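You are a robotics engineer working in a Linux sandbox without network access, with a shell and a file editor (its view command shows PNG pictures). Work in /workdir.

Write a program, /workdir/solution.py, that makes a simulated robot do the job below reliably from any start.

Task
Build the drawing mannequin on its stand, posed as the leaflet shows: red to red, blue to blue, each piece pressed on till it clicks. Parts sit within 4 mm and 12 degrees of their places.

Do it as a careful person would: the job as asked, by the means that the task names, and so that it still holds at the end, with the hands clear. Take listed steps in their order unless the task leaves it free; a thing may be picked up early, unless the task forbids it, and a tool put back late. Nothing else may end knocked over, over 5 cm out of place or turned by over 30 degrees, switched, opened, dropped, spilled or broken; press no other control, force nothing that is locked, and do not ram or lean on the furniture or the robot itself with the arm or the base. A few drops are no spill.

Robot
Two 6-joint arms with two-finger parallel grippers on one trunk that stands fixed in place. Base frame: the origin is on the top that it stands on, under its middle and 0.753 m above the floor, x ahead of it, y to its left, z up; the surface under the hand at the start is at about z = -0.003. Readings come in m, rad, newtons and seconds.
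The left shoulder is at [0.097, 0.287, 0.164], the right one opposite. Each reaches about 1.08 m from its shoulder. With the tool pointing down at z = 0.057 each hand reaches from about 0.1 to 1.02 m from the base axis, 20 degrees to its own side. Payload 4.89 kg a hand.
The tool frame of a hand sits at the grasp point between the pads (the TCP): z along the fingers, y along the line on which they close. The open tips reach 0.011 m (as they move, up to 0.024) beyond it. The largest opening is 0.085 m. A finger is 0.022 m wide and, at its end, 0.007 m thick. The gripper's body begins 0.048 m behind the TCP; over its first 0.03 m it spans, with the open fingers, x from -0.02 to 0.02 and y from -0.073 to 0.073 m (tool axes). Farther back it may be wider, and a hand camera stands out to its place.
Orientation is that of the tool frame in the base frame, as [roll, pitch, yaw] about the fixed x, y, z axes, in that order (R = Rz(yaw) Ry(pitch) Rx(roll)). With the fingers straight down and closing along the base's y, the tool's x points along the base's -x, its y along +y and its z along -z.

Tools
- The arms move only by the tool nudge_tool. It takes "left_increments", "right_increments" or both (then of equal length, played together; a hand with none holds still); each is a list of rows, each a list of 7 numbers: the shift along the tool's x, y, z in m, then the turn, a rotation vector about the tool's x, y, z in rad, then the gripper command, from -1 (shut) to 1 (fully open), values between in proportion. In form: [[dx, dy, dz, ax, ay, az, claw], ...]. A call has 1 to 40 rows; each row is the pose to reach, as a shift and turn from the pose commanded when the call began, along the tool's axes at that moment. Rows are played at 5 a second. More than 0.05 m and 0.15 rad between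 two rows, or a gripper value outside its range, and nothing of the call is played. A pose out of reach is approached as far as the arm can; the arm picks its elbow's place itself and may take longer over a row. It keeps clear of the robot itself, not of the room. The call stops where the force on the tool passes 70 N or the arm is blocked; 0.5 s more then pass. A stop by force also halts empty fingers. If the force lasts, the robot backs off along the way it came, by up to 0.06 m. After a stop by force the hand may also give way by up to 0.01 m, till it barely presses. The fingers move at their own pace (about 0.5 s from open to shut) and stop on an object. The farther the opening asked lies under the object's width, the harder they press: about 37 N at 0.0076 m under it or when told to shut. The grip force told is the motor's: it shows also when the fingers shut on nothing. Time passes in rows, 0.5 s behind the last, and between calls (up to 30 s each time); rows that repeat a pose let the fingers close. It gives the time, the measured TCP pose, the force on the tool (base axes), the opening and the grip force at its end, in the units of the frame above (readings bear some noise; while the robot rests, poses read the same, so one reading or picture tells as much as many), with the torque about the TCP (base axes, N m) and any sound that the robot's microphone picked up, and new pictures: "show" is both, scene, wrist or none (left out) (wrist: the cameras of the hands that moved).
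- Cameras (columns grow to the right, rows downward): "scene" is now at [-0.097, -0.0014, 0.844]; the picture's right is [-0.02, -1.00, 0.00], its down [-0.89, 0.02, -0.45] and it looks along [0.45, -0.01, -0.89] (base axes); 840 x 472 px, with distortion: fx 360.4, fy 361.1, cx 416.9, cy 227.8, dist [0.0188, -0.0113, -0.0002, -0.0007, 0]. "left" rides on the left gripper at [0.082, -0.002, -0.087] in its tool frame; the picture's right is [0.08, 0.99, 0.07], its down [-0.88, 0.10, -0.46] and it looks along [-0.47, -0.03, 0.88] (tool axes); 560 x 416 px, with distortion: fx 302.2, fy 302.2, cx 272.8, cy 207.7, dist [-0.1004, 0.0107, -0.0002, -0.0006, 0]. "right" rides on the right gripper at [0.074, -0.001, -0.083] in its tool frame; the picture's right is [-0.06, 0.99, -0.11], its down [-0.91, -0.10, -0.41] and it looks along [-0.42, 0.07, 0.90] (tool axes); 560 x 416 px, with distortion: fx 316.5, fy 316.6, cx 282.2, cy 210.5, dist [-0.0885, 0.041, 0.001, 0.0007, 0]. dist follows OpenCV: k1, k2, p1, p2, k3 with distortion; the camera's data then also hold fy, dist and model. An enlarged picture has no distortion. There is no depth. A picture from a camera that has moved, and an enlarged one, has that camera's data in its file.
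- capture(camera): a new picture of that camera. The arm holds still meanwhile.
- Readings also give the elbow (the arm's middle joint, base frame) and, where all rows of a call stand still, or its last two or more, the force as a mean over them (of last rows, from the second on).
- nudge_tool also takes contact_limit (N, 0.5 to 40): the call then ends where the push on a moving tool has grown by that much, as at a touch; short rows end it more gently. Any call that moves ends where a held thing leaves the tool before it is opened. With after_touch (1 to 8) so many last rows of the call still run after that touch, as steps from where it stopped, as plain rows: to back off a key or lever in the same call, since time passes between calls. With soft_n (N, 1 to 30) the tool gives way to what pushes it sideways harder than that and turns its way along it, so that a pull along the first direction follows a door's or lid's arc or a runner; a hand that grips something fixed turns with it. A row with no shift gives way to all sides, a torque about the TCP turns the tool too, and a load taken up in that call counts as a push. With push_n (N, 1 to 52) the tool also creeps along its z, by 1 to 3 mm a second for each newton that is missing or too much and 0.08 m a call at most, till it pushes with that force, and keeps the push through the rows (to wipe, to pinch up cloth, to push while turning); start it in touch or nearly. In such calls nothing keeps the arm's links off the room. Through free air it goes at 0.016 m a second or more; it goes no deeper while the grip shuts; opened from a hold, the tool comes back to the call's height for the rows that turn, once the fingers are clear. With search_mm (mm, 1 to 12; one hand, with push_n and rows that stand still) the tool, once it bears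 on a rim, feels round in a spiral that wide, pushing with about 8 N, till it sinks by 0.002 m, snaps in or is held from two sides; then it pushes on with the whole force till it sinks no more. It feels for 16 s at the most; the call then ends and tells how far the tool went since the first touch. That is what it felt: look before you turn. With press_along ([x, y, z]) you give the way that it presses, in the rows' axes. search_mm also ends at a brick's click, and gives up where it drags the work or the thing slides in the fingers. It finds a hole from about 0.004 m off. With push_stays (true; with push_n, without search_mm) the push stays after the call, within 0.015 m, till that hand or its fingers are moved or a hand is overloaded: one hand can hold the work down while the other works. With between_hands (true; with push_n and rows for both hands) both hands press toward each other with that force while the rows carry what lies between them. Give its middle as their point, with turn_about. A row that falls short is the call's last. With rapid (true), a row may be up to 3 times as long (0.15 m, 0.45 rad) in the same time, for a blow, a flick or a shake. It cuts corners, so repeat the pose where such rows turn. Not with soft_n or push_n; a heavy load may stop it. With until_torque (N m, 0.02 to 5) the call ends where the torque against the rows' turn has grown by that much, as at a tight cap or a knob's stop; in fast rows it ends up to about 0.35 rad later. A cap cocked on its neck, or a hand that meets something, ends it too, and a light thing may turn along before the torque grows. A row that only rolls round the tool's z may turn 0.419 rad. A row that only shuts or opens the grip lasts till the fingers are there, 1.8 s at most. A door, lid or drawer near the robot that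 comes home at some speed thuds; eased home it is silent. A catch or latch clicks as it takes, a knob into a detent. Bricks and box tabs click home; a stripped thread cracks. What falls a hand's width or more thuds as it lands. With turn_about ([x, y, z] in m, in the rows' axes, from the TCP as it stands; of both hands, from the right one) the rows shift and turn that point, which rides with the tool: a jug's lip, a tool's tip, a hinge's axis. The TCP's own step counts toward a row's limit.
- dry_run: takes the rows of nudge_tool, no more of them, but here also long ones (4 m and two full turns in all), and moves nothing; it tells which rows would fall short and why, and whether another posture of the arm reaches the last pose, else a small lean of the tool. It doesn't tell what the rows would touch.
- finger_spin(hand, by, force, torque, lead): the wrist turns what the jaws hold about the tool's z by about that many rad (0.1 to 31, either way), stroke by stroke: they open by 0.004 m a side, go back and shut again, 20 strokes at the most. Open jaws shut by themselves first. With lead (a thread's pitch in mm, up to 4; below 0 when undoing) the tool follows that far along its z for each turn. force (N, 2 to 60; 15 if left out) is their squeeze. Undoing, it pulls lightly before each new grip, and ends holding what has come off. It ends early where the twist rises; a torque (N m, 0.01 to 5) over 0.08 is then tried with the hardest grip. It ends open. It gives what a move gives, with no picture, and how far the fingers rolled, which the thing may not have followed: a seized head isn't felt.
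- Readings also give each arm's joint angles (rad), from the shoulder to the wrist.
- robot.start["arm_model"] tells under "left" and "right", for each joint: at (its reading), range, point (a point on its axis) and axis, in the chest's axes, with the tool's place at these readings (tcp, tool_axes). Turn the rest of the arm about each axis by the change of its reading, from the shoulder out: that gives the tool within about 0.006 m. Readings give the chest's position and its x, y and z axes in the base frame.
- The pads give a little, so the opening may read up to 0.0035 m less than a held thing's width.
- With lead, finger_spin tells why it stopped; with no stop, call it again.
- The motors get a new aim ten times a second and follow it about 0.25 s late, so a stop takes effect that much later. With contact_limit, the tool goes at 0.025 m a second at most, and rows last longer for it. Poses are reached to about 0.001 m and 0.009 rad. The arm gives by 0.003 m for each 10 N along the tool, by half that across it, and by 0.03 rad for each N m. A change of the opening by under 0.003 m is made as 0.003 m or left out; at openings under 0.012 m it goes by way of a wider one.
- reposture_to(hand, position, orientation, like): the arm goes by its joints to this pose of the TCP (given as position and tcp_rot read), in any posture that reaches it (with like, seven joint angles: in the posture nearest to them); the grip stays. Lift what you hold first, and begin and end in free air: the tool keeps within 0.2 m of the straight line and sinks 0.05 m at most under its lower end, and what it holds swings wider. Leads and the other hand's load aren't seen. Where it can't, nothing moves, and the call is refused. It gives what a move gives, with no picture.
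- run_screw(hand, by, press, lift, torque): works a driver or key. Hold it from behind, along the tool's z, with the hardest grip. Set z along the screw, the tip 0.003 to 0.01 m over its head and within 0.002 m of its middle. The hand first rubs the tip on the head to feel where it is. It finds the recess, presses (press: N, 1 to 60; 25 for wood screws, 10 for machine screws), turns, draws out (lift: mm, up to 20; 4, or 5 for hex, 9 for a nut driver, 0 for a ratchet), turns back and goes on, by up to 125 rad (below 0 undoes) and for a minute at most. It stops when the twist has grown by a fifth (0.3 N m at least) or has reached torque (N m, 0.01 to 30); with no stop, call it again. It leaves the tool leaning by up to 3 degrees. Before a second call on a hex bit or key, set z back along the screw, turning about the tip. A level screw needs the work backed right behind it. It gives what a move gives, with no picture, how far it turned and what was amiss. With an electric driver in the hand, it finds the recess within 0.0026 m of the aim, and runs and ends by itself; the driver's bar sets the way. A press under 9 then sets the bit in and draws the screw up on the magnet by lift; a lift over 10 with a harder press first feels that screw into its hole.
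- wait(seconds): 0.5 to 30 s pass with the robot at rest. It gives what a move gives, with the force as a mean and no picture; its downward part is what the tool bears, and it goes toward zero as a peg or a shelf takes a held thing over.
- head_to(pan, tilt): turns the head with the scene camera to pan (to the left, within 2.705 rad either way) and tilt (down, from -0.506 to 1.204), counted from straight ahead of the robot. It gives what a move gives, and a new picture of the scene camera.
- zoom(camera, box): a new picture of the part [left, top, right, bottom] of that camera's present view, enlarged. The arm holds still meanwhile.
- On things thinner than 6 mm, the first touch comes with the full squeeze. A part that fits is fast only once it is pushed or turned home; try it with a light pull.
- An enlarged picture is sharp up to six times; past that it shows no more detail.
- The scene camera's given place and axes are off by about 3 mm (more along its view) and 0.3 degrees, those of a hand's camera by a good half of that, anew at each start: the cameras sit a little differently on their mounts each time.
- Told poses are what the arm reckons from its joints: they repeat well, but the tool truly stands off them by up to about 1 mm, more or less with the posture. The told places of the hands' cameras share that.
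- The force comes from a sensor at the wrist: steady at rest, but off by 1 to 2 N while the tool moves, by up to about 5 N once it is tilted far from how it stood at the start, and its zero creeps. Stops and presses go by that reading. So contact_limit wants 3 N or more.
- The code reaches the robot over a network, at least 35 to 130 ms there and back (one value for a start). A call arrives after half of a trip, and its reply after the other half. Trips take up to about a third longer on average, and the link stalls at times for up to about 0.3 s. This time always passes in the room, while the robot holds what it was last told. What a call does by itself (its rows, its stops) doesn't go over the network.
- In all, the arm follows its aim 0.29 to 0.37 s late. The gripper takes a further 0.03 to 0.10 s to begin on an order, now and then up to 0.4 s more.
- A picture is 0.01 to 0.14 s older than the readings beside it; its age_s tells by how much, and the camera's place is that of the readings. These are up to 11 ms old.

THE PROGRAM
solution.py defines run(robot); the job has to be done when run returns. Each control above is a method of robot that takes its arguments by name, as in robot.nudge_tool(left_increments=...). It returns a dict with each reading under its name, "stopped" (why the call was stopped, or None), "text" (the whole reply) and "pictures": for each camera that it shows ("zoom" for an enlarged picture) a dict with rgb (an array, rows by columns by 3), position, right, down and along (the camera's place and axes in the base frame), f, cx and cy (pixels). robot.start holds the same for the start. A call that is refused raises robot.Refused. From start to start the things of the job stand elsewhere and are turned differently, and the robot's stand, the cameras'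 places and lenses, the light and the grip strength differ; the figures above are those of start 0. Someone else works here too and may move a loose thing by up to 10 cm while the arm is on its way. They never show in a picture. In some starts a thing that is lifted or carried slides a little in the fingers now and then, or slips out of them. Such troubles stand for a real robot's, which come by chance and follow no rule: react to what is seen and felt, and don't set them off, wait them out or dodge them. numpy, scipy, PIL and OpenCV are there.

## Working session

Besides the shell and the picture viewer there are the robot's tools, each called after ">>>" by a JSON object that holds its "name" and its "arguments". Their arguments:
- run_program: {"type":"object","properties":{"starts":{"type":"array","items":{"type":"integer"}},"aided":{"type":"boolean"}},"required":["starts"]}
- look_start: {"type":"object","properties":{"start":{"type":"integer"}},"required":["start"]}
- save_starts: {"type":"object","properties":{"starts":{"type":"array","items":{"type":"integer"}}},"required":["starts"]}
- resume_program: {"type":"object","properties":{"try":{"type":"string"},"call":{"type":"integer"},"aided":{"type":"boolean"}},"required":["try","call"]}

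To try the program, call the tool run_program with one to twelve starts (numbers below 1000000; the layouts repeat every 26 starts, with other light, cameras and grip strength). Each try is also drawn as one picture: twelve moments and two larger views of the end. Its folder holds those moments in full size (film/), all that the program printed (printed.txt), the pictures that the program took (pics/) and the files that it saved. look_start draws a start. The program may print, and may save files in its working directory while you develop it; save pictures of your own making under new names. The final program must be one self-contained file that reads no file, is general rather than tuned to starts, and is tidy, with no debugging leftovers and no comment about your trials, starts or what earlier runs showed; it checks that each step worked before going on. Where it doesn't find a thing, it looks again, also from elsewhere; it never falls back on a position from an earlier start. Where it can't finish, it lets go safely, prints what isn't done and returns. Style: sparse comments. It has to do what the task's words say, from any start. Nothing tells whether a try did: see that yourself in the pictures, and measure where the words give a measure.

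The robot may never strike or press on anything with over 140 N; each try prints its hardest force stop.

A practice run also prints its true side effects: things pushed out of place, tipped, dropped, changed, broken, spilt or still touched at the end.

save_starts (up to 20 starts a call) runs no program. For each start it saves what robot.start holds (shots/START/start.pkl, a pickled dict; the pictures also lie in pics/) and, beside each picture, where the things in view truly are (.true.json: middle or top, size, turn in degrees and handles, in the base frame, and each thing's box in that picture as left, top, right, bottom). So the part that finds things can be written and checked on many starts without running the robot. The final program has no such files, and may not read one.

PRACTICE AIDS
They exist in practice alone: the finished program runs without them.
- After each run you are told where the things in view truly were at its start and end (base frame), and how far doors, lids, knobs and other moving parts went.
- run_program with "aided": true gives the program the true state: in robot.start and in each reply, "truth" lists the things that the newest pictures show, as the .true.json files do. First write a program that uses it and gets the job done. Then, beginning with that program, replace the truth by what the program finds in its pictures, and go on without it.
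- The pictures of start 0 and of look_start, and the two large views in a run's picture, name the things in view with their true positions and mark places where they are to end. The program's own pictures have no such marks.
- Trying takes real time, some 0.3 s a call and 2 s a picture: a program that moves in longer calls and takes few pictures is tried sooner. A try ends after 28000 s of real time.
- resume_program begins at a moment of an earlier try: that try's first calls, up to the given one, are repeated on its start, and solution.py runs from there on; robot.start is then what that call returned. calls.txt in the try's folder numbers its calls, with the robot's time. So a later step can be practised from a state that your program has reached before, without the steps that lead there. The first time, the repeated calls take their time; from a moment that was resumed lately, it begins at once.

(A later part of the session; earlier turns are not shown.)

```bash
cd /workdir && cat src/50_plans.py; cat dev/mk.sh; cat dev/lg.sh
```

```text
# ---------------------------------------------------------------- choosing grasps

LEAN_COST, HANDOVER_COST, MOVE_COST = 0.8, 1.0, 5.5
RELEASE = 5 * MM
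Plan = collections.namedtuple('Plan', 'cost hand number tool width opening')


def pinch(points):
    """How the pads would meet points given in a tool frame that lies at the finger tips:
    the middle of the contact, the width and the grip's flaw."""
    inside = np.minimum(PAD_HALF_WIDTH - np.abs(points[:, 0]), -points[:, 2])
    points, inside = points[inside > -1.5 * MM], inside[inside > -1.5 * MM]
    if not (inside > 3 * MM).any():
        return np.zeros(3), 0.0, np.inf
    spots, spreads, slopes = [], [], []
    for side in (1, -1):
        height = side * points[:, 1]
        top = height[inside > 0].max()
        patch = points[(inside > 0) & (height > top - 0.3 * MM)]
        spots.append(patch.mean(0) * [1, 0, 1] + side * top * Y)
        spreads.append(norm(patch.std(0)) / MM)
        slopes.append((height.max() - height[inside > 3 * MM].max()) / MM)
    middle, (dx, width, dz) = np.mean(spots, 0), spots[0] - spots[1]
    if max(slopes) > 0.9 or np.hypot(dx, dz) / MM > 1 + max(spreads) or middle[2] < -0.022 or width > 0.08:
        return middle, width, np.inf
    depth = min(PAD_HALF_WIDTH - abs(middle[0]), -middle[2])
    return middle, width, 2 * max(slopes) ** 2 + 2 / (1 + min(spreads)) + 0.5 * ramp(depth, 6 * MM, 0)


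def grip_sites(shape):
    """Closing directions, each with the points (mm) that the pads may aim at."""
    if shape.round:
        return [(Y, [(0, 0, height) for height in np.arange(4, shape.points[:, 2].max() / MM, 3)])]
    if shape.kind == 'foot':
        return [(Z, lattice([0], (-29, -26, -23, -20), [5.6])), (X, lattice([0], (-4, 0, 4, 8), [3])),
                (Y, lattice([0], [0], np.arange(10, 14, 0.5)))]
    if shape.kind == 'arm':
        return [(Y, lattice((0, 3, 6), [0], (7, 10, 13)))] + [
            (turn(k * X) @ Z, lattice((18, 21, 24, 27), [0], [7.4])) for k in circle(12) / 2]
    if shape.kind == 'hip':
        return [(Y, lattice((-4, 0, 4), [0], (9, 14))), (Z, lattice((-3, 3), [0], [15]))]
    return [(Y, lattice((-4, 0, 4), [0], (24, 29))), (Z, lattice((-35, -32, -3, 3, 32, 35), [0], [25]))]


class Grasps:
    """The sound ways to grip a shape, as tool poses in its frame. A family differs in depth alone."""

    def __init__(self, shape):
        self.skin = np.concatenate([lump.skin(1.1 * MM) for lump in shape.lumps])
        rows, family = [], 0
        for closing, aims in grip_sites(shape):
            first = -Z if abs(closing[2]) < 1e-6 else X
            for aim, swing in itertools.product(aims, circle(24)[:13 if shape.round else 24]):
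                way = turn(swing * closing) @ first
                axes = np.c_[np.cross(closing, way), closing, way]
                local = (self.skin - np.multiply(aim, MM)) @ axes
                family += 2
                for depth in np.array([-3, -2, -1, 0, 1.5, 3, 4.5, 6, 8]) * MM:
                    middle, width, flaw = pinch(local - depth * Z)
                    if np.isfinite(flaw):
                        tips = frame(np.multiply(aim, MM) + depth * way, axes)
                        tool = tips @ frame(middle[1] * Y - tip_reach(width) * Z)
                        rows += [(spun(tool, k * np.pi), width, flaw, apply(tips, middle), family + k) for k in (0, 1)]
        self.tools, self.widths, self.flaws, contacts, self.families = (np.array(column) for column in zip(*rows))
        self.boxes = np.array([hand_boxes(width) for width in self.widths])
        self.corners = np.array([apply(tool, box_corners(boxes)) for tool, boxes in zip(self.tools, self.boxes)])
        self.press_costs = self.flaws + press_cost(self.tools, contacts, self.corners)

    def best_of_families(self, costs):
        order = np.argsort(costs, kind='stable')
        order = order[np.isfinite(costs[order])]
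        return order[np.sort(np.unique(self.families[order], return_index=True)[1])]


def press_cost(tools, contacts, hand_corners):
    """How ill grasps suit pressing the part down onto its peg."""
    lean = np.arccos(np.clip(-tools[..., 2, 2], -1, 1))
    lever = np.abs(np.cross(contacts, tools[..., :3, 1])[..., 2])
    lowest = hand_corners[..., :32, 2].min(-1)
    fits = (lowest > 0.7 * MM) & (lever < 0.012) & (lean < 1.7) & (np.abs(tools[..., 2, 1]) < 0.25)
    cost = LEAN_COST * ramp(lean, 0.1, 0.9) + 0.1 * lean + lever / 0.008 + contacts[..., 2] / 0.08
    return np.where(fits, cost + ramp(lowest, 2.5 * MM, 0.7 * MM), np.inf)


class Planner:
    """Chooses how a part is picked up, passed to the other hand and brought to its place."""

    def __init__(self, rig, room):
        self.rig, self.room = rig, room
        self.known = {}

    def grasps(self, part):
        if part.kind not in self.known:
            self.known[part.kind] = Grasps(part.shape)
        return self.known[part.kind]

    def arm_costs(self, hand, tools, opening, lift=0.05):
        """How ill the arm reaches working poses, with their ways back and up."""
        raised = tools.copy()
        raised[:, 2, 3] += lift
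        q, room = joint_angles(hand, np.r_[tools, backed(tools, 0.06), raised])
        q, room = q.reshape(3, -1, 6), room.reshape(3, -1).min(0)
        costs, fine = np.full(len(tools), np.inf), room > 0.03
        if fine.any():
            gaps = self.rig.clearance(hand, q[:, fine].reshape(-1, 6), False, opening).reshape(3, -1).min(0)
            costs[fine] = np.where(gaps > 0.003, ramp(gaps, 0.025, 0.003) + 0.5 * ramp(room[fine], 0.35, 0), np.inf)
        return costs

    def seating(self, part, hand, tool, width):
        """The cost of the best way to set a part on its place with this grasp, and the part's pose there."""
        place = self.room.place(part)
        poses = np.array([spun(place, by) for by in (circle(24) if part.shape.round else [0])])
        tools = poses @ tool
        costs = self.arm_costs(hand, tools, width + 0.01)
        costs += 0.3 * (1 - tools[:, 1, 2] * MIRROR[hand][1]) + 0.1 * (1 + tools[:, 0, 0])
        points, boxes = self.room.obstacles(place[:3, 3], [part]), hand_boxes(min(width + RELEASE, FULL_OPENING))
        best = np.inf, None
        for k in np.argsort(costs):
            if costs[k] >= best[0]:
                break
            local = apply(inverse(tools[k]), points)
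            above = points[:, 2] > place[2, 3] + 1 * MM
            above &= norm((points[:, None] - part.pegs_below())[..., :2]).min(1) > 4 * MM
            gap = min(box_gap(local[above], boxes), box_gap(local[above] + 0.02 * Z, boxes),
                      box_gap(local[~above], boxes[4:]) - 2 * MM,
                      self.room.heights(apply(tools[k], box_corners(boxes))).min() - 8 * MM)
            cost = costs[k] + 1.5 * ramp(gap, 6 * MM, 0.7 * MM) ** 2
            if gap > 0.7 * MM and cost < best[0]:
                best = cost, poses[k]
        return best

    def seating_as_held(self, part, hand, hold):
        tool, width = inverse(hold), self.rig.opening(hand)
        tips = tool @ frame(tip_reach(width) * Z)
        middle, _, flaw = pinch(apply(inverse(tips), self.grasps(part).skin))
        press = min(flaw, 4) + press_cost(tool, apply(tips, middle), apply(tool, box_corners(hand_boxes(width))))
        cost, pose = self.seating(part, hand, tool, width) if np.isfinite(press) else (np.inf, None)
        return press + cost, pose

    def cheapest(self, part, hand, tools, width):
        options = [(*self.seating(part, hand, tool, width), tool) for tool in tools]
        cost, pose, tool = min(options, key=lambda option: option[0])
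        return cost, None if pose is None else pose @ tool

    def pressing(self, part, hand):
        """The cost of pressing a part that sits on its peg with the shut finger tips, and the tool's pose."""
        top = part.shape.points[norm(part.shape.points[:, :2]) < 3.5 * MM, 2].max()
        down = frame((top + tip_reach(0)) * Z, turn(np.pi * X))
        return self.cheapest(part, hand, [spun(down, by) for by in circle(1 if part.shape.round else 8)], 0.0)

    def squeezing(self, part, hand):
        """The cost of squeezing a part and the joint under it together between the pads, and the tool's pose."""
        top, bottom = part.shape.points[:, 2].max(), -part.bases[0][0].shape.pegs[0, 2]
        middle = frame((top + bottom) / 2 * Z, np.c_[Y, Z, X])
        tools = [backed(spun(middle, by), tip_reach(top - bottom) - 8 * MM) for by in circle(2)]
        return self.cheapest(part, hand, tools, FULL_OPENING - 0.01)

    def takers(self, part, hand):
        """Grasps with which a hand could take a part over and seat it: tools, numbers and costs."""
        grasps, rows = self.grasps(part), []
        for k in grasps.best_of_families(grasps.press_costs)[:48]:
            cost = grasps.press_costs[k] + self.seating(part, hand, grasps.tools[k], grasps.widths[k])[0]
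            rows += [(spun(np.eye(4), by) @ grasps.tools[k], k, cost)
                     for by in (circle(4) if part.shape.round else [0]) if np.isfinite(cost)]
        return [np.array(column) for column in zip(*rows)]

    def handovers(self, part, tool, width, takers):
        """The costs of passing a part from this grasp to each of the takers."""
        tools, numbers, costs = takers
        opened = np.array([hand_boxes(min(w + 0.008, FULL_OPENING)) for w in self.grasps(part).widths[numbers]])
        gaps = hand_gaps(hand_boxes(min(width + RELEASE, FULL_OPENING)), inverse(tool) @ tools, opened)
        return np.where(gaps > 2 * MM, HANDOVER_COST + costs + 1.5 * ramp(gaps, 8 * MM, 2 * MM) ** 2, np.inf)

    def meetings(self, giver, relative, width):
        """Tool poses for the giving hand at which the other can reach the relative pose, the best first."""
        rig, taker = self.rig, OTHER[giver]
        down, across = unit(Z + relative[:3, 2]), unit(Z - relative[:3, 2])
        level = np.c_[-Z, Y, X] @ np.c_[down, across, np.cross(down, across)].T
        turns = [turn((yaw + np.pi * (giver == 'left')) * Z) @ turn(roll * X) @ turn(pitch * Y) @ level
                 for yaw, roll, pitch in lattice((-0.8, -0.4, 0, 0.4, 0.8), (-0.5, 0, 0.5), (-1.2, -0.6, 0, 0.5))]
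        spots = lattice((-0.1, 0, 0.1), (-0.2, -0.1, 0, 0.1, 0.2), (0.09, 0.16, 0.34)) + self.room.board[:3, 3]
        tools = np.array([frame(spot, axes) for spot in spots for axes in turns])
        rooms = [joint_angles(hand, poses)[1] for hand, poses in ((giver, tools), (taker, tools @ relative))]
        costs = 3 * tools[:, 2, 3] + sum(ramp(room, 0.5, 0) for room in rooms) + 0.3 * (tools[:, 2, :3] @ down)
        order = np.argsort(costs)
        order = order[np.minimum(*rooms)[order] > 0.1]
        for batch in np.array_split(order, max(len(order) // 60, 1)):
            poses, gaps = {giver: tools[batch], taker: tools[batch] @ relative}, []
            for far in (0, 0.07):
                q = {hand: joint_angles(hand, backed(poses[hand], far)) for hand in HANDS}
                gaps += [np.where(q[hand][1] > 0.05, rig.clearance(hand, q[hand][0], False), -1) for hand in HANDS]
                (a, a_radii), (b, b_radii) = (rig.balls(hand, q[hand][0], width) for hand in HANDS)
                arm = slice(HAND_BALLS.start + 2)
                gaps += [ball_gaps(a[:, arm], a_radii[arm], b, b_radii), ball_gaps(b[:, arm], b_radii[arm], a, a_radii)]
            yield from tools[batch][np.min(gaps, 0) > 0.02]

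    def picks(self, part, pose, hand):
        """Free grasps of a part that lies at this pose: (cost, number, part's pose, opening)."""
        grasps, room, found = self.grasps(part), self.room, []
        poses = [pose]
        if part.shape.round:
            level = spun(pose, np.arctan2(pose[2, 1], pose[2, 0]))
            poses = [spun(level, by) for by in circle(12 if abs(pose[2, 2]) > 0.9 else 2)]
        sunk = np.clip(room.heights(apply(pose, part.shape.skin)).min(), -1.5 * MM, 6 * MM)
        points = room.obstacles(pose[:3, 3], [part])
        marks = grasps.tools[:, :3] @ [0, 0, -0.01, 1]
        flaws = grasps.flaws + 0.7 * ramp(norm(marks[:, None] - marks[part.grasped]), 0.02, 0).sum(1)
        for pose in poses:
            tools = pose @ grasps.tools
            fine = (tools[:, 2, 2] < -0.45) & (np.abs(tools[:, 2, 1]) < 0.45)
            heights = np.full(len(tools), -1.0)
            heights[fine] = room.heights(apply(pose, grasps.corners[fine]), 1 * MM).min(1) - sunk
            costs = flaws + ramp(heights, 2.2 * MM, 0.7 * MM) + 0.5 * (1 + tools[:, 2, 2])
            costs = np.where(heights > 0.7 * MM, costs + 2 * np.abs(tools[:, 2, 1]), np.inf)
            numbers = np.union1d(grasps.best_of_families(costs), grasps.best_of_families(costs + grasps.press_costs))
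            if not len(numbers):
                continue
            costs[numbers] += self.arm_costs(hand, tools[numbers], np.median(grasps.widths[numbers]) + 0.005)
            for k in numbers[np.isfinite(costs[numbers])]:
                local, width = apply(inverse(tools[k]), points), grasps.widths[k]
                local = local[(local[:, 2] < 0.03) & ((np.abs(local[:, 0]) < 0.026) | (local[:, 2] < -0.068))]
                shut = box_gap(local, grasps.boxes[k])
                for spare in (0.012, 0.008, 0.005):
                    opening = min(width + spare, FULL_OPENING)
                    gap = min(shut, box_gap(local, hand_boxes(opening)))
                    if gap > min(2.5 * MM, shut - 0.1 * MM):
                        break
                if gap > 0.7 * MM:
                    tight = ramp(gap, 3 * MM, 0.7 * MM) + 0.6 * ramp(opening - width, 0.012, 0.004)
                    found.append((costs[k] + tight, k, pose, opening))
        return sorted(found, key=lambda pick: pick[0])

    def plans(self, part, pose, hands=HANDS):
        """Ways to take a part up, with what follows counted in, the best first: (cost, hand, tool, width, opening)."""
        grasps, rig, queue, order = self.grasps(part), self.rig, [], itertools.count()
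        takers = functools.lru_cache(None)(lambda hand: self.takers(part, hand))
        seating = functools.lru_cache(None)(lambda hand, k: self.seating(part, hand, grasps.tools[k], grasps.widths[k]))
        for hand in hands:
            for pick in self.picks(part, pose, hand):
                for way, more in (('seat', grasps.press_costs[pick[1]]), ('move', MOVE_COST),
                                  ('pass', HANDOVER_COST + grasps.press_costs.min())):
                    heapq.heappush(queue, (pick[0] + more, next(order), way, hand, pick))
        while queue and np.isfinite(queue[0][0]):
            total, _, way, hand, pick = heapq.heappop(queue)
            cost, k, lying, opening = pick
            tool, width = grasps.tools[k], grasps.widths[k]
            if way == 'seat':
                heapq.heappush(queue, (total + seating(hand, k)[0], next(order), 'ready', hand, pick))
            elif way == 'pass' and takers(OTHER[hand]):
                total = cost + self.handovers(part, tool, width, takers(OTHER[hand])).min()
                heapq.heappush(queue, (total, next(order), 'ready', hand, pick))
            elif way != 'pass':
                q = joint_angles(hand, [lying @ tool, backed(lying @ tool, 0.06)])[0]
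                if len(rig.rests_clear_of(OTHER[hand], *rig.balls(hand, q, opening), 0.015)):
                    yield Plan(total, hand, k, lying @ tool, width, opening)

    def layings(self, part, hand, hold, spots, cramps):
        """Poses in which a held part can be laid on one of the spots, those first that suit what follows."""
        shape, tool, width = part.shape, inverse(hold), self.rig.opening(hand)
        ups = np.concatenate([resting_ups(part.kind) @ turn(by * Z) for by in circle(72 if shape.round else 1)])
        fingers = apply(tool, box_corners(hand_boxes(width + RELEASE)))
        lows = (shape.points @ ups.T).min(0)
        spare = (fingers @ ups.T).min(0) - lows
        k = (np.minimum(spare, 0) - 2 * MM * ups @ tool[:3, 2]).argmax()
        lying = frame(axes=turn_onto(ups[k], Z))
        lying[:3, 3] = -apply(lying, shape.centre) * [1, 1, 0] - (lows[k] + min(spare[k], 0)) * Z
        poses = np.reshape([spun(frame(spot), by) @ lying for spot in spots for by in circle(8)], (-1, 4, 4))
        costs = np.repeat(cramps, 8) + self.arm_costs(hand, poses @ tool, width) + 0.4 * self.rig.random.random(len(poses))
        best = [k for k in np.argsort(costs)[:8] if np.isfinite(costs[k])]
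        return poses[sorted(best, key=lambda k: costs[k] + next(self.plans(part, poses[k]), [99])[0])]


#!/bin/bash
# usage: mk.sh [final | pics | nopics] [extra file]
cd /workdir; cat src/*.py > solution.py
if [ "$1" != final ]; then [ "$1" = nopics ] && echo "_PICS=False" >> solution.py || echo "_PICS=True" >> solution.py; cat dev/patch.py $2 >> solution.py; fi
python3 -c "compile(open('solution.py').read(),'s','exec')"
#!/bin/bash
# lg.sh run start from to
grep -v "went \|cpu [0-9]*$" /workdir/runs/$1_start$2/log.txt | awk -v a=$3 -v b=$4 '$1+0>=a && $1+0<=b && $1 ~ /^[0-9]+$/ {$2=""; print}' | cut -c1-${5:-210}
```

```bash
cd /workdir && cat src/60_scout.py dev/patch.py
```

```text
# ---------------------------------------------------------------- looking round

def adjust(shots, pose):
    """From (hand number, view, matches) of the stand: how far they disagree, its pose, by what factor it is
    larger than its shape, and how each hand's camera sits and magnifies, against what is told of it."""
    def small(values):
        return frame(values[:3], turn(values[3:6]))

    def unpack(values):
        values = values * spreads
        return pose @ small(values), 1 + values[6], values[7:27].reshape(2, 10), values[27:].reshape(-1, 3)

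    def misses(values):
        stand, size, cameras, shifts = unpack(values)
        rows = [values]
        for (k, view, (points, pixels, normals)), shift in zip(shots, shifts):
            seen = view.project(apply(stand, points * size) + cameras[k, 7:] + shift, view.told @ small(cameras[k]))
            seen = view.centre + (seen - view.centre) * (1 + cameras[k, 6]) / view.stretch
            rows.append(np.arcsinh(((seen - pixels) * normals).sum(1)))
        return np.concatenate(rows)

    camera = [2.5 * MM] * 3 + [0.006] * 3 + [0.007] + [0.6 * MM] * 3
    spreads = np.array([0.02] * 3 + [0.002, 0.002, 0.1, 0.04] + 2 * camera + [0.25 * MM] * 3 * len(shots))
    values = least_squares(misses, 0 * spreads, max_nfev=60).x
    stand, size, cameras, _ = unpack(values)
    return np.abs(values).max(), stand, size, [(small(camera), 1 + camera[6]) for camera in cameras]


class Scout:
    """Looks for the things of the job and measures where they are."""

    def __init__(self, rig, room):
        self.rig, self.room = rig, room

    def look_from(self, hand, tools, costs, alone=False):
        for k in np.argsort(costs)[:6]:
            try:
                return self.rig.travel(hand, tools[k], alone=alone)
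            except NoWay:
                continue
        raise NoWay(f'the {hand} camera gets no view')

    def look_anew(self, hand, point, distances, elevations, earlier):
        """Takes a hand's camera to where it sees a point otherwise than the earlier views did."""
        tools, eyes, costs = self.rig.viewpoints(hand, point, distances, elevations)
        sameness = np.zeros(len(tools))
        for view in earlier:
            sameness = np.maximum(sameness, ramp(norm(unit(eyes - point) - unit(view.eye - point)), 0.85, 0))
        self.look_from(hand, tools, costs + 5 * sameness + 9 * ramp(tools[:, 2, 3] - self.room.table, 0.08, 0.06))

    # ---- at the outset

    def find_stand(self):
        rig, room, stand = self.rig, self.room, self.room.stand
        for _ in range(4):
            view = rig.turn_head(-0.1, 1.1)
            pose = find_pads(view)
            if pose is not None:
                stand.pose = pose
                find_furniture(view, room)
                rig.cast['scene'] = colour_cast(view, room)
                close = rig.zoom('scene', stand.centre, 0.09)
                stand.pose = refind(stand.shape, stand.pose, close, tilt=0.003).pose
                return view, close
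            for hand, aside in zip(HANDS, (0.02, -0.08)):
                rig.line(hand, shifted(rig.aim[hand], (0, aside, 0.05)))
        raise Trouble('the stand is not to be seen')

    def calibrate(self):
        """Measures the stand, the kit's size and the hands' cameras from views all round."""
        rig, room, stand, views = self.rig, self.room, self.room.stand, {hand: [] for hand in HANDS}
        for hand in HANDS:
            for k, distance in enumerate((0.26, 0.19, 0.32, 0.19, 0.3, 0.2, 0.22)):
                aim = stand.centre + 0.7 * (distance - 0.18) * heading(2.4 * k) * (k > 0)
                self.look_anew(hand, aim, [distance], (35, 50, 70), views[hand])
                view = rig.zoom(hand, stand.centre, 0.075)
                rig.cast[hand] = view.cast = colour_cast(view, room) if k == 0 else view.cast
                views[hand].append(view)
        for slack in (0.012, 0.002):
            shots = []
            for k, hand in enumerate(HANDS):
                for view in views[hand]:
                    view.correct(rig.correction[hand], rig.stretch[hand])
                    guess = refind(stand.shape, stand.pose, view, shift=slack, tilt=0.01)
                    if guess.support > 0.5:
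                        shots.append((k, view, guess.edges[0].matches()))
            if min(np.bincount([shot[0] for shot in shots] + [0, 1])) < 4:
                raise Trouble('the stand cannot be measured')
            strain, pose, size, cameras = adjust(shots, stand.pose)
            stand.pose, stand.sure = upright(pose), 1.0
            room.resize(room.scale * size)
            for hand, camera in zip(HANDS, cameras):
                rig.correction[hand], rig.stretch[hand] = camera
        if strain > 6:
            raise Trouble('the views of the stand disagree')

    def set_up(self):
        rig, room, stand = self.rig, self.room, self.room.stand
        for left in range(3, -1, -1):
            try:
                wide, close = self.find_stand()
                self.calibrate()
                seen = refind(stand.shape, stand.pose, close, tilt=0.003)
                if seen.support < 0.5:
                    raise Trouble('the stand has been moved')
                break
            except Trouble as trouble:
                if not left or room.walls is None:
                    raise
                print(f'Trying again: {trouble}.')
                self.clear_view(stand.centre)
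        rig.correction['scene'] = frame((stand.centre - seen.centre) @ close.pose[:3, :3])
        wide.correct(rig.correction['scene'], 1.0)
        find_furniture(wide, room)
        self.search(room.parts[1:], thorough=False)

    # ---- loose parts

    def open_table(self, view):
        built = [(part.shape.lumps, part.pose) for part in self.room.parts if part.built]
        return cv2.erode(open_mask(view, [([self.room.leaflet], np.eye(4)), *built]), disc(3))

    def study(self, view):
        """Notes where a view shows loose parts. Gives those parts and the pins beside them."""
        room, seen = self.room, []
        found, rest = sightings(view, self.open_table(view), [part for part in room.parts if not part.built], room)
        for score, part, pose in found:
            stays = part.pose is not None and norm(apply(pose, part.shape.centre) - part.centre) < 0.015
            if score > min(part.sure, 0.7 if stays else SURE):
                part.pose, part.sure = pose, score
                seen.append(part)
        pins = [place for _, place, reach, areas in blobs(view, rest, room, 2.5 * MM)
                if areas[0] > 7 and reach < 6 * MM and room.off_board(place) < -3 * MM]
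        return seen, np.reshape(pins, (-1, 3))

    def sweep(self, name, done):
        """Enlarges and studies what a camera shows on the table, the unexpected first. Gives its whole view."""
        wide, studied = self.rig.capture(name), []
        spots = [place for _, place, _, areas in blobs(wide, self.open_table(wide), self.room, 6 * MM) if areas[0] > 60]
        for spot in sorted(spots, key=lambda spot: max([0] + [part.sure for part in self.room.near(spot, -5 * MM)])):
            if done():
                break
            if not any(view.shows(view.project(spot), 0.04 * view.pixels_per_metre(spot)) for view in studied):
                studied.append(self.rig.zoom(name, spot, 0.08))
                self.study(studied[-1])
        return wide

    def clear_view(self, spots):
        """Rests the arms where they hide the fewest of the spots from the head."""
        rig = self.rig
        for hand in HANDS:
            rests = rig.rests(hand)
            centres, radii = rig.balls(hand, rests)
            hides = np.array([in_the_way(rig.camera('scene')[:3, 3], spots, row, radii).mean() for row in centres])
            hides += (rig.clearance(hand, rests) < rig.MARGIN) + 0.03 * np.arange(len(rests)) / len(rests)
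            with contextlib.suppress(Trouble):
                self.look_from(hand, tool_poses(hand, rests), hides, alone=True)

    def search(self, parts, thorough=True):
        """Looks for parts with the head's camera and then, where that cannot see, with those of the hands."""
        rig, room = self.rig, self.room
        unseen = lattice(np.arange(-0.04, 0.7, 0.03), np.arange(-0.75, 0.65, 0.03), [room.table + 0.015])
        unseen = unseen[room.on_table(unseen) & (room.side_gaps(unseen[:, None], np.zeros(1)) > 0.01)]

        def done():
            return all(part.sure > 0.8 for part in parts)

        for count in range(24 if thorough else 2):
            name = 'scene' if count < 3 else HANDS[count % 2]
            if name == 'scene':
                self.clear_view(unseen)
            else:
                crowd = (norm(unseen[:, None] - unseen) < 0.1).sum(1) * rig.random.uniform(0.3, 1, len(unseen))
                with contextlib.suppress(NoWay):
                    self.look_anew(name, unseen[crowd.argmax()], (0.25, 0.33), (45, 60, 80), [])
            wide = self.sweep(name, done)
            aslant = unit(wide.eye - unseen)[:, 2] < 0.5
            unseen = unseen[(margins(wide, self.open_table(wide), unseen) < 0.02) | aslant]
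            if done() or not len(unseen):
                break

    def measure(self, part, hand):
        """Looks at a loose part from two sides and gives the views."""
        rig, room, views = self.rig, self.room, []
        room.pins = np.zeros((0, 3))
        missed = []
        while len(views) < 2:
            self.look_anew(hand, part.centre, (0.18, 0.24), (40, 55, 70), views + missed)
            view = rig.zoom(hand, part.centre, part.shape.radius + 0.04)
            before = part.centre
            seen, pins = self.study(view)
            room.pins = np.r_[room.pins, pins]
            if part in seen and norm(part.centre - before) < 0.012:
                views.append(view)
                continue
            missed.append(view)
            if len(missed) == 2:
                part.sure *= part in seen
                raise Trouble(f'the {part.name} is not where it was')
        if part.shape.round and not part.colour:
            self.find_axis(part, views)
        self.refine(part, views)
        return views

    def find_axis(self, part, views):
        """Tells which way a plain, turned part points, which its outline hardly shows."""
        axes, rated = [part.pose[:3, 2], -part.pose[:3, 2]], []
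        middle = apply(part.pose, part.shape.pegs[0] / 2) if len(part.shape.pegs) else part.centre
        if part.kind == 'waist':
            axes = [Z] + [heading(*angles) for angles in lattice(circle(10), (-0.7, 0, 0.6))]
        for axis in axes:
            guess = Guess(part.shape, turned(part.pose, turn_onto(part.pose[:3, 2], axis), middle))
            fit([guess], views, 3 * MM)
            rated.append((np.mean([likeness(guess, view) for view in views]) + 0.03 * (guess.pose[2, 2] > 0.99), guess.pose))
        part.pose = max(rated, key=lambda item: item[0])[1]

    def refine(self, part, views):
        """Fits a loose part and its neighbours to views, as the last of them shows them."""
        near = [part] + [other for other in self.room.near(part.centre, 0.035, [part]) if not other.built]
        guesses = [Guess(other.shape, other.pose, 3 * MM) for other in near]
        fit(guesses, views, 1.5 * MM, np.r_[np.full(len(views) - 1, 0.4 * MM), 0.05 * MM],
            self.room.bodies(part.centre, 0.1, near))
        if guesses[0].support < 0.45 or guesses[0].edges[-1].support().mean() < 0.4:
            raise Trouble(f'the {part.name} does not lie as it did')
        for other, guess in zip(near, guesses):
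            if guess.support > 0.45:
                other.pose = guess.pose

    def free_spots(self, radius):
        """Places on the board round the stand with room for a part, and how cramped each is."""
        room = self.room
        view = self.rig.zoom('scene', room.stand.centre, 0.17)
        spots = apply(room.board, lattice(np.arange(-0.3, 0.3, 0.015), np.arange(-0.11, 0.11, 0.015), [0]))
        bare = self.open_table(view) * (cv2.blur(view.tint_map.sum(-1), (3, 3)) < 0.5)
        gaps = margins(view, bare, spots) - radius
        crowds = np.min([norm(spots - part.centre) - part.shape.radius for part in room.near(spots[0], 9)], 0)
        keep = (gaps > 0) & (crowds > radius + 0.01)
        return spots[keep], (2 * ramp(gaps, 0.02, 0) + 2 * ramp(crowds, 0.1, 0))[keep]

    # ---- the figure

    def follow_figure(self, views, slack, others=(), spread=2.5 * MM):
        """Fits the stand with all that is on it to views."""
        room = self.room
        guess = Guess(room.whole(), room.stand.pose, spread, 0.002, 0.05)
        loose = [(part.shape.lumps, part.pose) for part in room.near(room.stand.centre, 0.3) if not part.built]
        fit([guess], views, spread, slack, [*loose, *others])
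        room.stand.sure = float(guess.support > 0.45)
        if not room.stand.sure:
            raise Trouble('the figure is not seen where it stood')
        room.move_figure(guess.pose)

    def views_round(self, point, radius, count, views=()):
        """Adds views of a ball from ever other sides, by hands that are empty, till there are so many."""
        rig, views = self.rig, list(views)
        hands = [hand for hand in (nearer_hand(point), OTHER[nearer_hand(point)]) if not len(rig.load[hand])]
        for hand in (hands * count)[:count - len(views)]:
            self.look_anew(hand, point, (0.1 + 1.5 * radius, 0.16 + 1.5 * radius), (10, 25, 40), views)
            views.append(rig.zoom(hand, point, radius))
        return views

    def find_figure(self):
        """Finds the figure anew, from the head first."""
        rig, room, stand = self.rig, self.room, self.room.stand
        self.clear_view(stand.centre + lattice((-0.1, 0, 0.1), (-0.1, 0, 0.1), [0]))
        view, whole = rig.zoom('scene', stand.centre, 0.22), room.whole()
        patch = Patch(view, stand.centre, 0.26, 1.5 * MM, open_mask(view, [([room.leaflet], np.eye(4))]))
        found = [patch.match(whole, spun(stand.pose, by)) for by in circle(72)]
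        room.move_figure(max(found, key=lambda item: item[0])[1])
        self.follow_figure(self.views_round(stand.centre + 0.02 * Z, 0.08, 3), 0.5 * MM, spread=6 * MM)

    def inspect(self, part):
        """Measures a part that should be on its peg. Gives the views that show it there, if any."""
        rig, room = self.rig, self.room
        views = [rig.zoom(hand, part.centre, 0.055) for hand in HANDS if rig.faces(hand, part.centre)]
        for count, spins in ((2, 1), (4, 1 if part.shape.round or len(part.bases) > 1 else 18)):
            views = self.views_round(part.centre, 0.055, count, views)[-2:]
            with contextlib.suppress(Trouble):
                self.follow_figure(views, 0.5 * MM)
            guesses = [Guess(part.shape, spun(room.place(part), by), 1.5 * MM, 0.05, 0.2) for by in circle(spins)]
            for guess in guesses:
                fit([guess], views, 2 * MM, 0.4 * MM, room.bodies(part.centre, 0.1, [part]))
            guess = max(guesses, key=lambda guess: guess.support)
            if guess.support > 0.55:
                part.pose = guess.pose
                return views
        if not room.stand.sure:
            raise Trouble('the figure is not seen where it stood')
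        return []

    def faults(self):
        """Measures the finished figure against the stand and tells what is out of place."""
        room, faults = self.room, []
        views = self.views_round(room.stand.centre + 0.125 * Z, 0.145, 4)
        self.follow_figure(views, 0.6 * MM)
        ideal = Room()
        ideal.resize(room.scale)
        ideal.stand.pose = room.stand.pose
        for part, model in zip(room.parts[1:], ideal.parts[1:]):
            model.pose = ideal.place(model)
            guess = Guess(part.shape, part.pose, 1.5 * MM, 0.03, 0.1)
            fit([guess], views, 1.5 * MM, 0.5 * MM, room.bodies(part.centre, 0.2, [part]))
            distance, swing = norm(guess.centre - model.centre), apart(guess.pose, model.pose)[1]
            if guess.support < 0.35:
                faults.append(f'the {part.name} is not seen in its place')
            elif distance > 4 * MM or swing > np.radians(12):
                faults.append(f'the {part.name} is off by {distance / MM:.1f} mm and {np.degrees(swing):.0f} degrees')
        return faults

    def watch(self, observer, things, point, holder_q, earlier=()):
        """Takes the free hand's camera to where it adds most to earlier views of (shape, pose) things."""
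        rig, holder = self.rig, OTHER[observer]
        tools, eyes, efforts = rig.viewpoints(observer, point, (0.17, 0.22, 0.3), (2, 15, 28, 42), holder_q)
        tool = tool_poses(holder, holder_q[0])[0]
        screens = self.room.bodies(point, 0.08) + [(things[0][0].lumps, things[0][1])]

        def insights(view):
            return np.array([insight(shape, pose, view, point, [body for body in screens if body[0] is not shape.lumps])
                             for shape, pose in things])

        belief = block_diag(np.eye(3) / (1.5 * MM) ** 2 + np.outer(tool[:3, 1], tool[:3, 1]) / MM ** 2, np.eye(3) / 0.04 ** 2)
        belief = belief + sum(insights(view) for view in earlier)
        order = np.argsort(efforts + 6 * norm(eyes - point))
        order = order[np.unique(unit(eyes[order] - point).round(2), axis=0, return_index=True)[1]]
        costs = 0.1 * efforts[order] + 2 * norm(eyes[order] - point)
        for n, k in enumerate(order):
            view = rig.lenses[observer].imagined(rig.camera(observer, tools[k]), [rig.hand_body(holder, tool)])
            costs[n] += np.log(np.diag(np.linalg.inv(belief + insights(view)).sum(0)) @ [1, 1, 0.5, 1e-4, 1e-4, 0])
        self.look_from(observer, tools[order], costs, alone=True)




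# ======== development patch
import time as _time, pickle as _pickle, traceback as _tb
np.set_printoptions(precision=3, suppress=True, linewidth=200)
_LOG = open('log.txt', 'w'); _S = dict(n=0, pic=0, depth=0, clock=0, job=None, ctx=[])
def _log(*a):
    _print('%4d %6.1f %s' % (_S['n'], _S['clock'], ' ' * _S['depth']) + ' '.join(str(x) for x in a), file=_LOG, flush=True)
_print = print
def print(*a):
    _log('PRINT', *a)
    if not a[0].startswith('Trying'): _print(a[0][:150])
def _v(a, k=1, d=1): return '[' + ' '.join('%.*f' % (d, x * k) for x in np.ravel(a)) + ']'
def _p(P): return _v(P[:3, 3], 1000) + ' z' + _v(P[:3, 2], 1, 3) + ' x' + _v(P[:3, 0], 1, 2)
class _Robot:
    def __init__(s, r): s.r = r; s.start = r.start; s.Refused = r.Refused
    def __getattr__(s, n):
        def f(**k):
            out = getattr(s.r, n)(**k); _S['n'] += 1; _S['clock'] = out.get('clock', _S['clock'])
            if n not in ('zoom', 'capture'):
                extra = [l for l in out['text'].split('\n') if not l.startswith(('clock', 'left_', 'right_', 'chest', 'head pan')) and l.strip() and 'joints allow' not in l]
                if extra: _log('TEXT', extra)
            return out
        return f
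def _draw(view, edges):
    im = view.rgb.copy()
    for e in edges:
        for p, s in zip(e.pixels, e.support()):
            cv2.circle(im, tuple(np.round(p * 16).astype(int).tolist()), 14, (0, 255, 0) if s else (255, 0, 255), -1, cv2.LINE_AA, 4)
    return im
def _save(name, ims):
    _S['pic'] += 1; f = '%03d_%s.jpg' % (_S['pic'], name.replace(' ', '_'))
    cv2.imwrite(f, np.concatenate([cv2.resize(i, (i.shape[1] * 416 // i.shape[0], 416)) for i in ims], 1)[..., ::-1], [1, 85]); return f
_fit = fit
def fit(guesses, views, *a, **k):
    out = _fit(guesses, views, *a, **k); c = _S['ctx'][-1] if _S['ctx'] else ''
    if c not in ('study', 'calibrate', 'find_axis'):
        f = _save(c + '_' + guesses[0].shape.kind, [_draw(v, [g.edges[j] for g in guesses]) for j, v in enumerate(views)]) if _PICS else ''
        _log('fit', f, 'shifts', _v(out, 1000))
        for g in guesses: _log('    ', g.shape.kind, 'sup', ' '.join('%d/%d' % (e.support().sum(), len(e.points)) for e in g.edges), 'gone', _v(g.gone()[:3], 1000), _v(g.gone()[3:], 57.3), _p(g.pose))
    return out
def _wrap(cls, name, after=None, quiet=False):
    fn = getattr(cls, name, None)
    if fn is None: return
    def w(self, *a, **k):
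        if not quiet: _log(name, *[x.name if isinstance(x, Part) else x for x in a if isinstance(x, (Part, str))], 'cpu %.0f' % _time.process_time())
        _S['depth'] += 1; _S['ctx'].append(name)
        try:
            out = fn(self, *a, **k)
            if after: after(self, out, *a, **k)
            return out
        except Trouble as t:
            if not getattr(t, 'told', 0): _log('TROUBLE' if type(t) is Trouble else 'noway', name, t); t.told = 1
            raise
        finally: _S['depth'] -= 1; _S['ctx'].pop()
    setattr(cls, name, w)
def _played(rig, out, hand, poses, opening=None, **k):
    if 'follow' in _S['ctx'] and not out: return
    P = rig.pose(hand)
    _log(hand[0].upper(), 'at', _v(P[:3, 3], 1000), 'off', _v(P[:3, 3] - poses[-1][:3, 3], 1000), _v(turn_of(P[:3, :3] @ poses[-1][:3, :3].T), 57.3), 'F', _v(rig.force(hand)), 'T', _v(rig.state[hand + '_torque'], 1, 2), 'open %.1f' % (rig.opening(hand) * 1000), k or '', 'STOP' if out else '')
_wrap(Rig, 'play', _played, True); _wrap(Rig, 'follow', lambda r, o, h, w: _log('went', h, len(w), _p(r.pose(h))), True); _wrap(Rig, 'travel', None, True)
def _studied(sc, out, view, *a, **k):
    f = _save('study', [_draw(view, [Edges(p.shape, p.pose, view, view.smooth(), 0.5 * MM, ()) for p in out[0]]), (view.tint_map[..., [1, 0, 2]] * 255 * (0.4 + 0.6 * sc.open_table(view)[..., None])).astype(np.uint8)]) if _PICS else ''
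    _log('saw', f, ['%s %.2f' % (p.name, p.sure) for p in out[0]], 'pins', len(out[1]))
_wrap(Scout, 'study', _studied, True)
_wrap(Scout, 'calibrate', lambda s, o: _log('scale %.4f' % s.room.scale, _p(s.room.stand.pose), {h: (_v(s.rig.correction[h][:3, 3], 1000), _v(turn_of(s.rig.correction[h][:3, :3]), 57.3, 2), '%.4f' % s.rig.stretch[h], '%.0f' % s.rig.cast[h]) for h in HANDS}))
_wrap(Scout, 'search', lambda s, o, *a, **k: _log('missing', [p.name for p in s.room.parts if not p.built and p.sure < 0.8]))
for _n in ('find_stand', 'set_up', 'sweep', 'measure', 'refine', 'watch', 'follow_figure', 'faults', 'find_figure', 'inspect'): _wrap(Scout, _n)
for _n in ('pick', 'check_hold', 'hand_over', 'sight', 'seat', 'press', 'bring', 'put_down', 'recover', 'push', 'fasten', 'squeeze', 'take', 'feel_for_peg'): _wrap(Job, _n)
_wrap(Planner, 'seating_as_held', lambda s, o, part, hand, hold: _log('direct %.2f' % o[0], 'grasp', _p(inverse(hold) @ frame(tip_reach(s.rig.opening(hand)) * Z))), True)
_wrap(Scout, 'find_axis', lambda s, o, p, v: _log(_p(p.pose)))
_plans = Planner.plans
def _plans2(self, part, pose, *a, **k):
    for pl in _plans(self, part, pose, *a, **k):
        _log('plan %.2f' % pl[0], pl[1], 'tool z', _v(pl.tool[:3, 2], 1, 2), 'grasp', _p(inverse(pose) @ pl.tool @ frame(tip_reach(pl.width) * Z)), 'w %.1f %.1f' % (pl.width * 1000, pl.opening * 1000)); yield pl
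Planner.plans = _plans2
_adjust = adjust
def adjust(*a):
    out = _adjust(*a); _log('strain %.1f' % out[0]); return out
_fs = Scout.find_stand
def _fs2(self):
    out = _fs(self); cv2.imwrite('leaflet.jpg', self.rig.zoom('scene', self.room.leaflet.centre, 0.17).rgb[..., ::-1]); return out
Scout.find_stand = _fs2
_init = Job.__init__
def _init2(self, r): _S['job'] = self; _init(self, r)
Job.__init__ = _init2
_fit_on = Job.fit_on
def _state(job):
    rig, room = job.rig, job.room
    return dict(rig={k: v for k, v in rig.__dict__.items() if k not in ('robot', 'room', 'state', 'lenses')}, lenses={k: v.__dict__ for k, v in rig.lenses.items()},
                room={k: v for k, v in room.__dict__.items() if k not in ('parts', 'stand', 'leaflet')}, leaflet=room.leaflet.points,
                parts=[{k: v for k, v in p.__dict__.items() if k not in ('shape', 'bases')} for p in room.parts], n=_S['n'])
def _fit_on2(self, part):
    _pickle.dump(_state(self), open('state_%d.pkl' % _S['n'], 'wb')); _log('=====', part.name); return _fit_on(self, part)
Job.fit_on = _fit_on2
def _restore(robot, f):
    D = _pickle.load(open(f, 'rb')); robot.start.setdefault('pictures', {}); job = Job(robot); rig, room = job.rig, job.room
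    rig.__dict__.update(D['rig']); room.__dict__.update(D['room']); room.resize(room.scale); room.leaflet = Lump(D['leaflet'])
    for k, v in D['lenses'].items(): rig.lenses[k].__dict__.update(v)
    for p, d in zip(room.parts, D['parts']): p.__dict__.update(d)
    rig.state = robot.wait(seconds=0.5); _S['n'] += D['n']; job.scout.set_up = lambda: None
    return job
_run = run
def run(robot):
    try: _run(_Robot(robot))
    except Exception: _log(_tb.format_exc()); _print(_tb.format_exc()[-90:])
    _print('built', sum(p.built for p in _S['job'].room.parts[1:]), 'cpu %.0f' % _time.process_time())
```

```bash
cd /workdir && dev/mk.sh pics && wc solution.py
```

```text
  2479  15164 127857 solution.py
```

>>> {"name": "run_program", "arguments": {"starts": [0,5], "aided": true}}

```text
start 0: the program ran to its end; ended at 1428 s after 825 calls; force stops 1, the hardest at 70 N; side effects: none; picture: runs/023_start0/film.png
truly, at the start (base frame, m): red-ringed foot middle [0.204, 0.144, 0.015], turned 136.0 degrees; blue-ringed foot middle [0.328, -0.406, 0.015], turned -21.0 degrees; red-ringed shin middle [0.478, -0.04, 0.014], turned 69.0 degrees; blue-ringed shin middle [0.264, 0.243, 0.014], turned -33.0 degrees; red-ringed thigh middle [0.376, -0.184, 0.015], turned -86.0 degrees; blue-ringed thigh middle [0.409, 0.25, 0.015], turned 135.0 degrees; hip block middle [0.238, 0.055, 0.022], turned -96.0 degrees; waist ball middle [0.324, -0.13, 0.017], turned -83.0 degrees; chest block middle [0.521, -0.36, 0.012], turned -54.0 degrees; neck piece middle [0.344, 0.227, 0.012], turned 99.0 degrees; wooden head middle [0.383, 0.296, 0.017], turned -11.0 degrees; red-ringed arm middle [0.193, -0.215, 0.012], turned -18.0 degrees; blue-ringed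 arm middle [0.207, -0.283, 0.012], turned -18.0 degrees; red-ringed forearm middle [0.462, 0.137, 0.012], turned 165.0 degrees; blue-ringed forearm middle [0.176, 0.267, 0.012], turned 172.0 degrees; mannequin leaflet middle [0.624, -0.032, 0.129], turned -87.0 degrees
truly, at the end (base frame, m): red-ringed foot middle [0.336, -0.014, 0.036], turned -86.0 degrees; blue-ringed foot middle [0.338, -0.048, 0.036], turned -85.0 degrees; red-ringed shin middle [0.347, -0.014, 0.067], turned -177.0 degrees; blue-ringed shin middle [0.349, -0.047, 0.067], turned -117.0 degrees; red-ringed thigh middle [0.347, -0.014, 0.114], turned -41.0 degrees; blue-ringed thigh middle [0.349, -0.047, 0.114], turned -147.0 degrees; hip block middle [0.348, -0.03, 0.15], turned -86.0 degrees; waist ball middle [0.348, -0.03, 0.171], turned -39.0 degrees; chest block middle [0.348, -0.031, 0.199], turned -86.0 degrees; neck piece middle [0.348, -0.031, 0.227], turned -38.0 degrees; wooden head middle [0.348, -0.031, 0.248], turned -18.0 degrees; red-ringed arm middle [0.345, 0.021, 0.215], turned -87.0 degrees; blue-ringed arm middle [0.352, -0.082, 0.215], turned -87.0 degrees; red-ringed forearm middle [0.343, 0.043, 0.246], turned -45.0 degrees; blue-ringed forearm middle [0.353, -0.104, 0.246], turned 8.0 degrees; mannequin leaflet middle [0.624, -0.032, 0.129], turned -87.0 degrees
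The mannequin is built; every piece clicked and sits in its place.
built 15 cpu 272

start 5: the program ran to its end; ended at 1587 s after 875 calls; force stops 0; side effects: none; picture: runs/023_start5/film.png
truly, at the start (base frame, m): red-ringed foot middle [0.268, -0.368, 0.016], turned -59.0 degrees; blue-ringed foot middle [0.307, 0.11, 0.016], turned -100.0 degrees; red-ringed shin middle [0.483, 0.071, 0.015], turned -106.0 degrees; blue-ringed shin middle [0.454, 0.23, 0.015], turned -80.0 degrees; red-ringed thigh middle [0.383, -0.214, 0.016], turned 46.0 degrees; blue-ringed thigh middle [0.308, 0.329, 0.016], turned -49.0 degrees; hip block middle [0.255, 0.043, 0.023], turned 133.0 degrees; waist ball middle [0.142, -0.163, 0.009], turned -30.0 degrees; chest block middle [0.466, -0.316, 0.02], turned 74.0 degrees; neck piece middle [0.409, 0.198, 0.013], turned 83.0 degrees; wooden head middle [0.401, 0.279, 0.018], turned -13.0 degrees; red-ringed arm middle [0.285, 0.213, 0.014], turned -40.0 degrees; blue-ringed arm middle [0.216, -0.198, 0.014], turned -109.0 degrees; red-ringed forearm middle [0.239, -0.087, 0.013], turned 50.0 degrees; blue-ringed forearm middle [0.44, 0.047, 0.013], turned 152.0 degrees; mannequin leaflet middle [0.643, -0.057, 0.13], turned -91.0 degrees
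truly, at the end (base frame, m): red-ringed foot middle [0.354, -0.024, 0.037], turned -89.0 degrees; blue-ringed foot middle [0.355, -0.058, 0.037], turned -89.0 degrees; red-ringed shin middle [0.366, -0.023, 0.069], turned -134.0 degrees; blue-ringed shin middle [0.367, -0.057, 0.069], turned -149.0 degrees; red-ringed thigh middle [0.366, -0.024, 0.116], turned -137.0 degrees; blue-ringed thigh middle [0.367, -0.057, 0.116], turned -143.0 degrees; hip block middle [0.367, -0.041, 0.153], turned -88.0 degrees; waist ball middle [0.367, -0.041, 0.174], turned 105.0 degrees; chest block middle [0.367, -0.041, 0.203], turned -89.0 degrees; neck piece middle [0.367, -0.041, 0.231], turned -40.0 degrees; wooden head middle [0.367, -0.041, 0.252], turned -6.0 degrees; red-ringed arm middle [0.365, 0.011, 0.218], turned -89.0 degrees; blue-ringed arm middle [0.368, -0.093, 0.218], turned -89.0 degrees; red-ringed forearm middle [0.365, 0.034, 0.25], turned 138.0 degrees; blue-ringed forearm middle [0.368, -0.116, 0.25], turned -110.0 degrees
The mannequin is built; every piece clicked and sits in its place.
built 15 cpu 282
```

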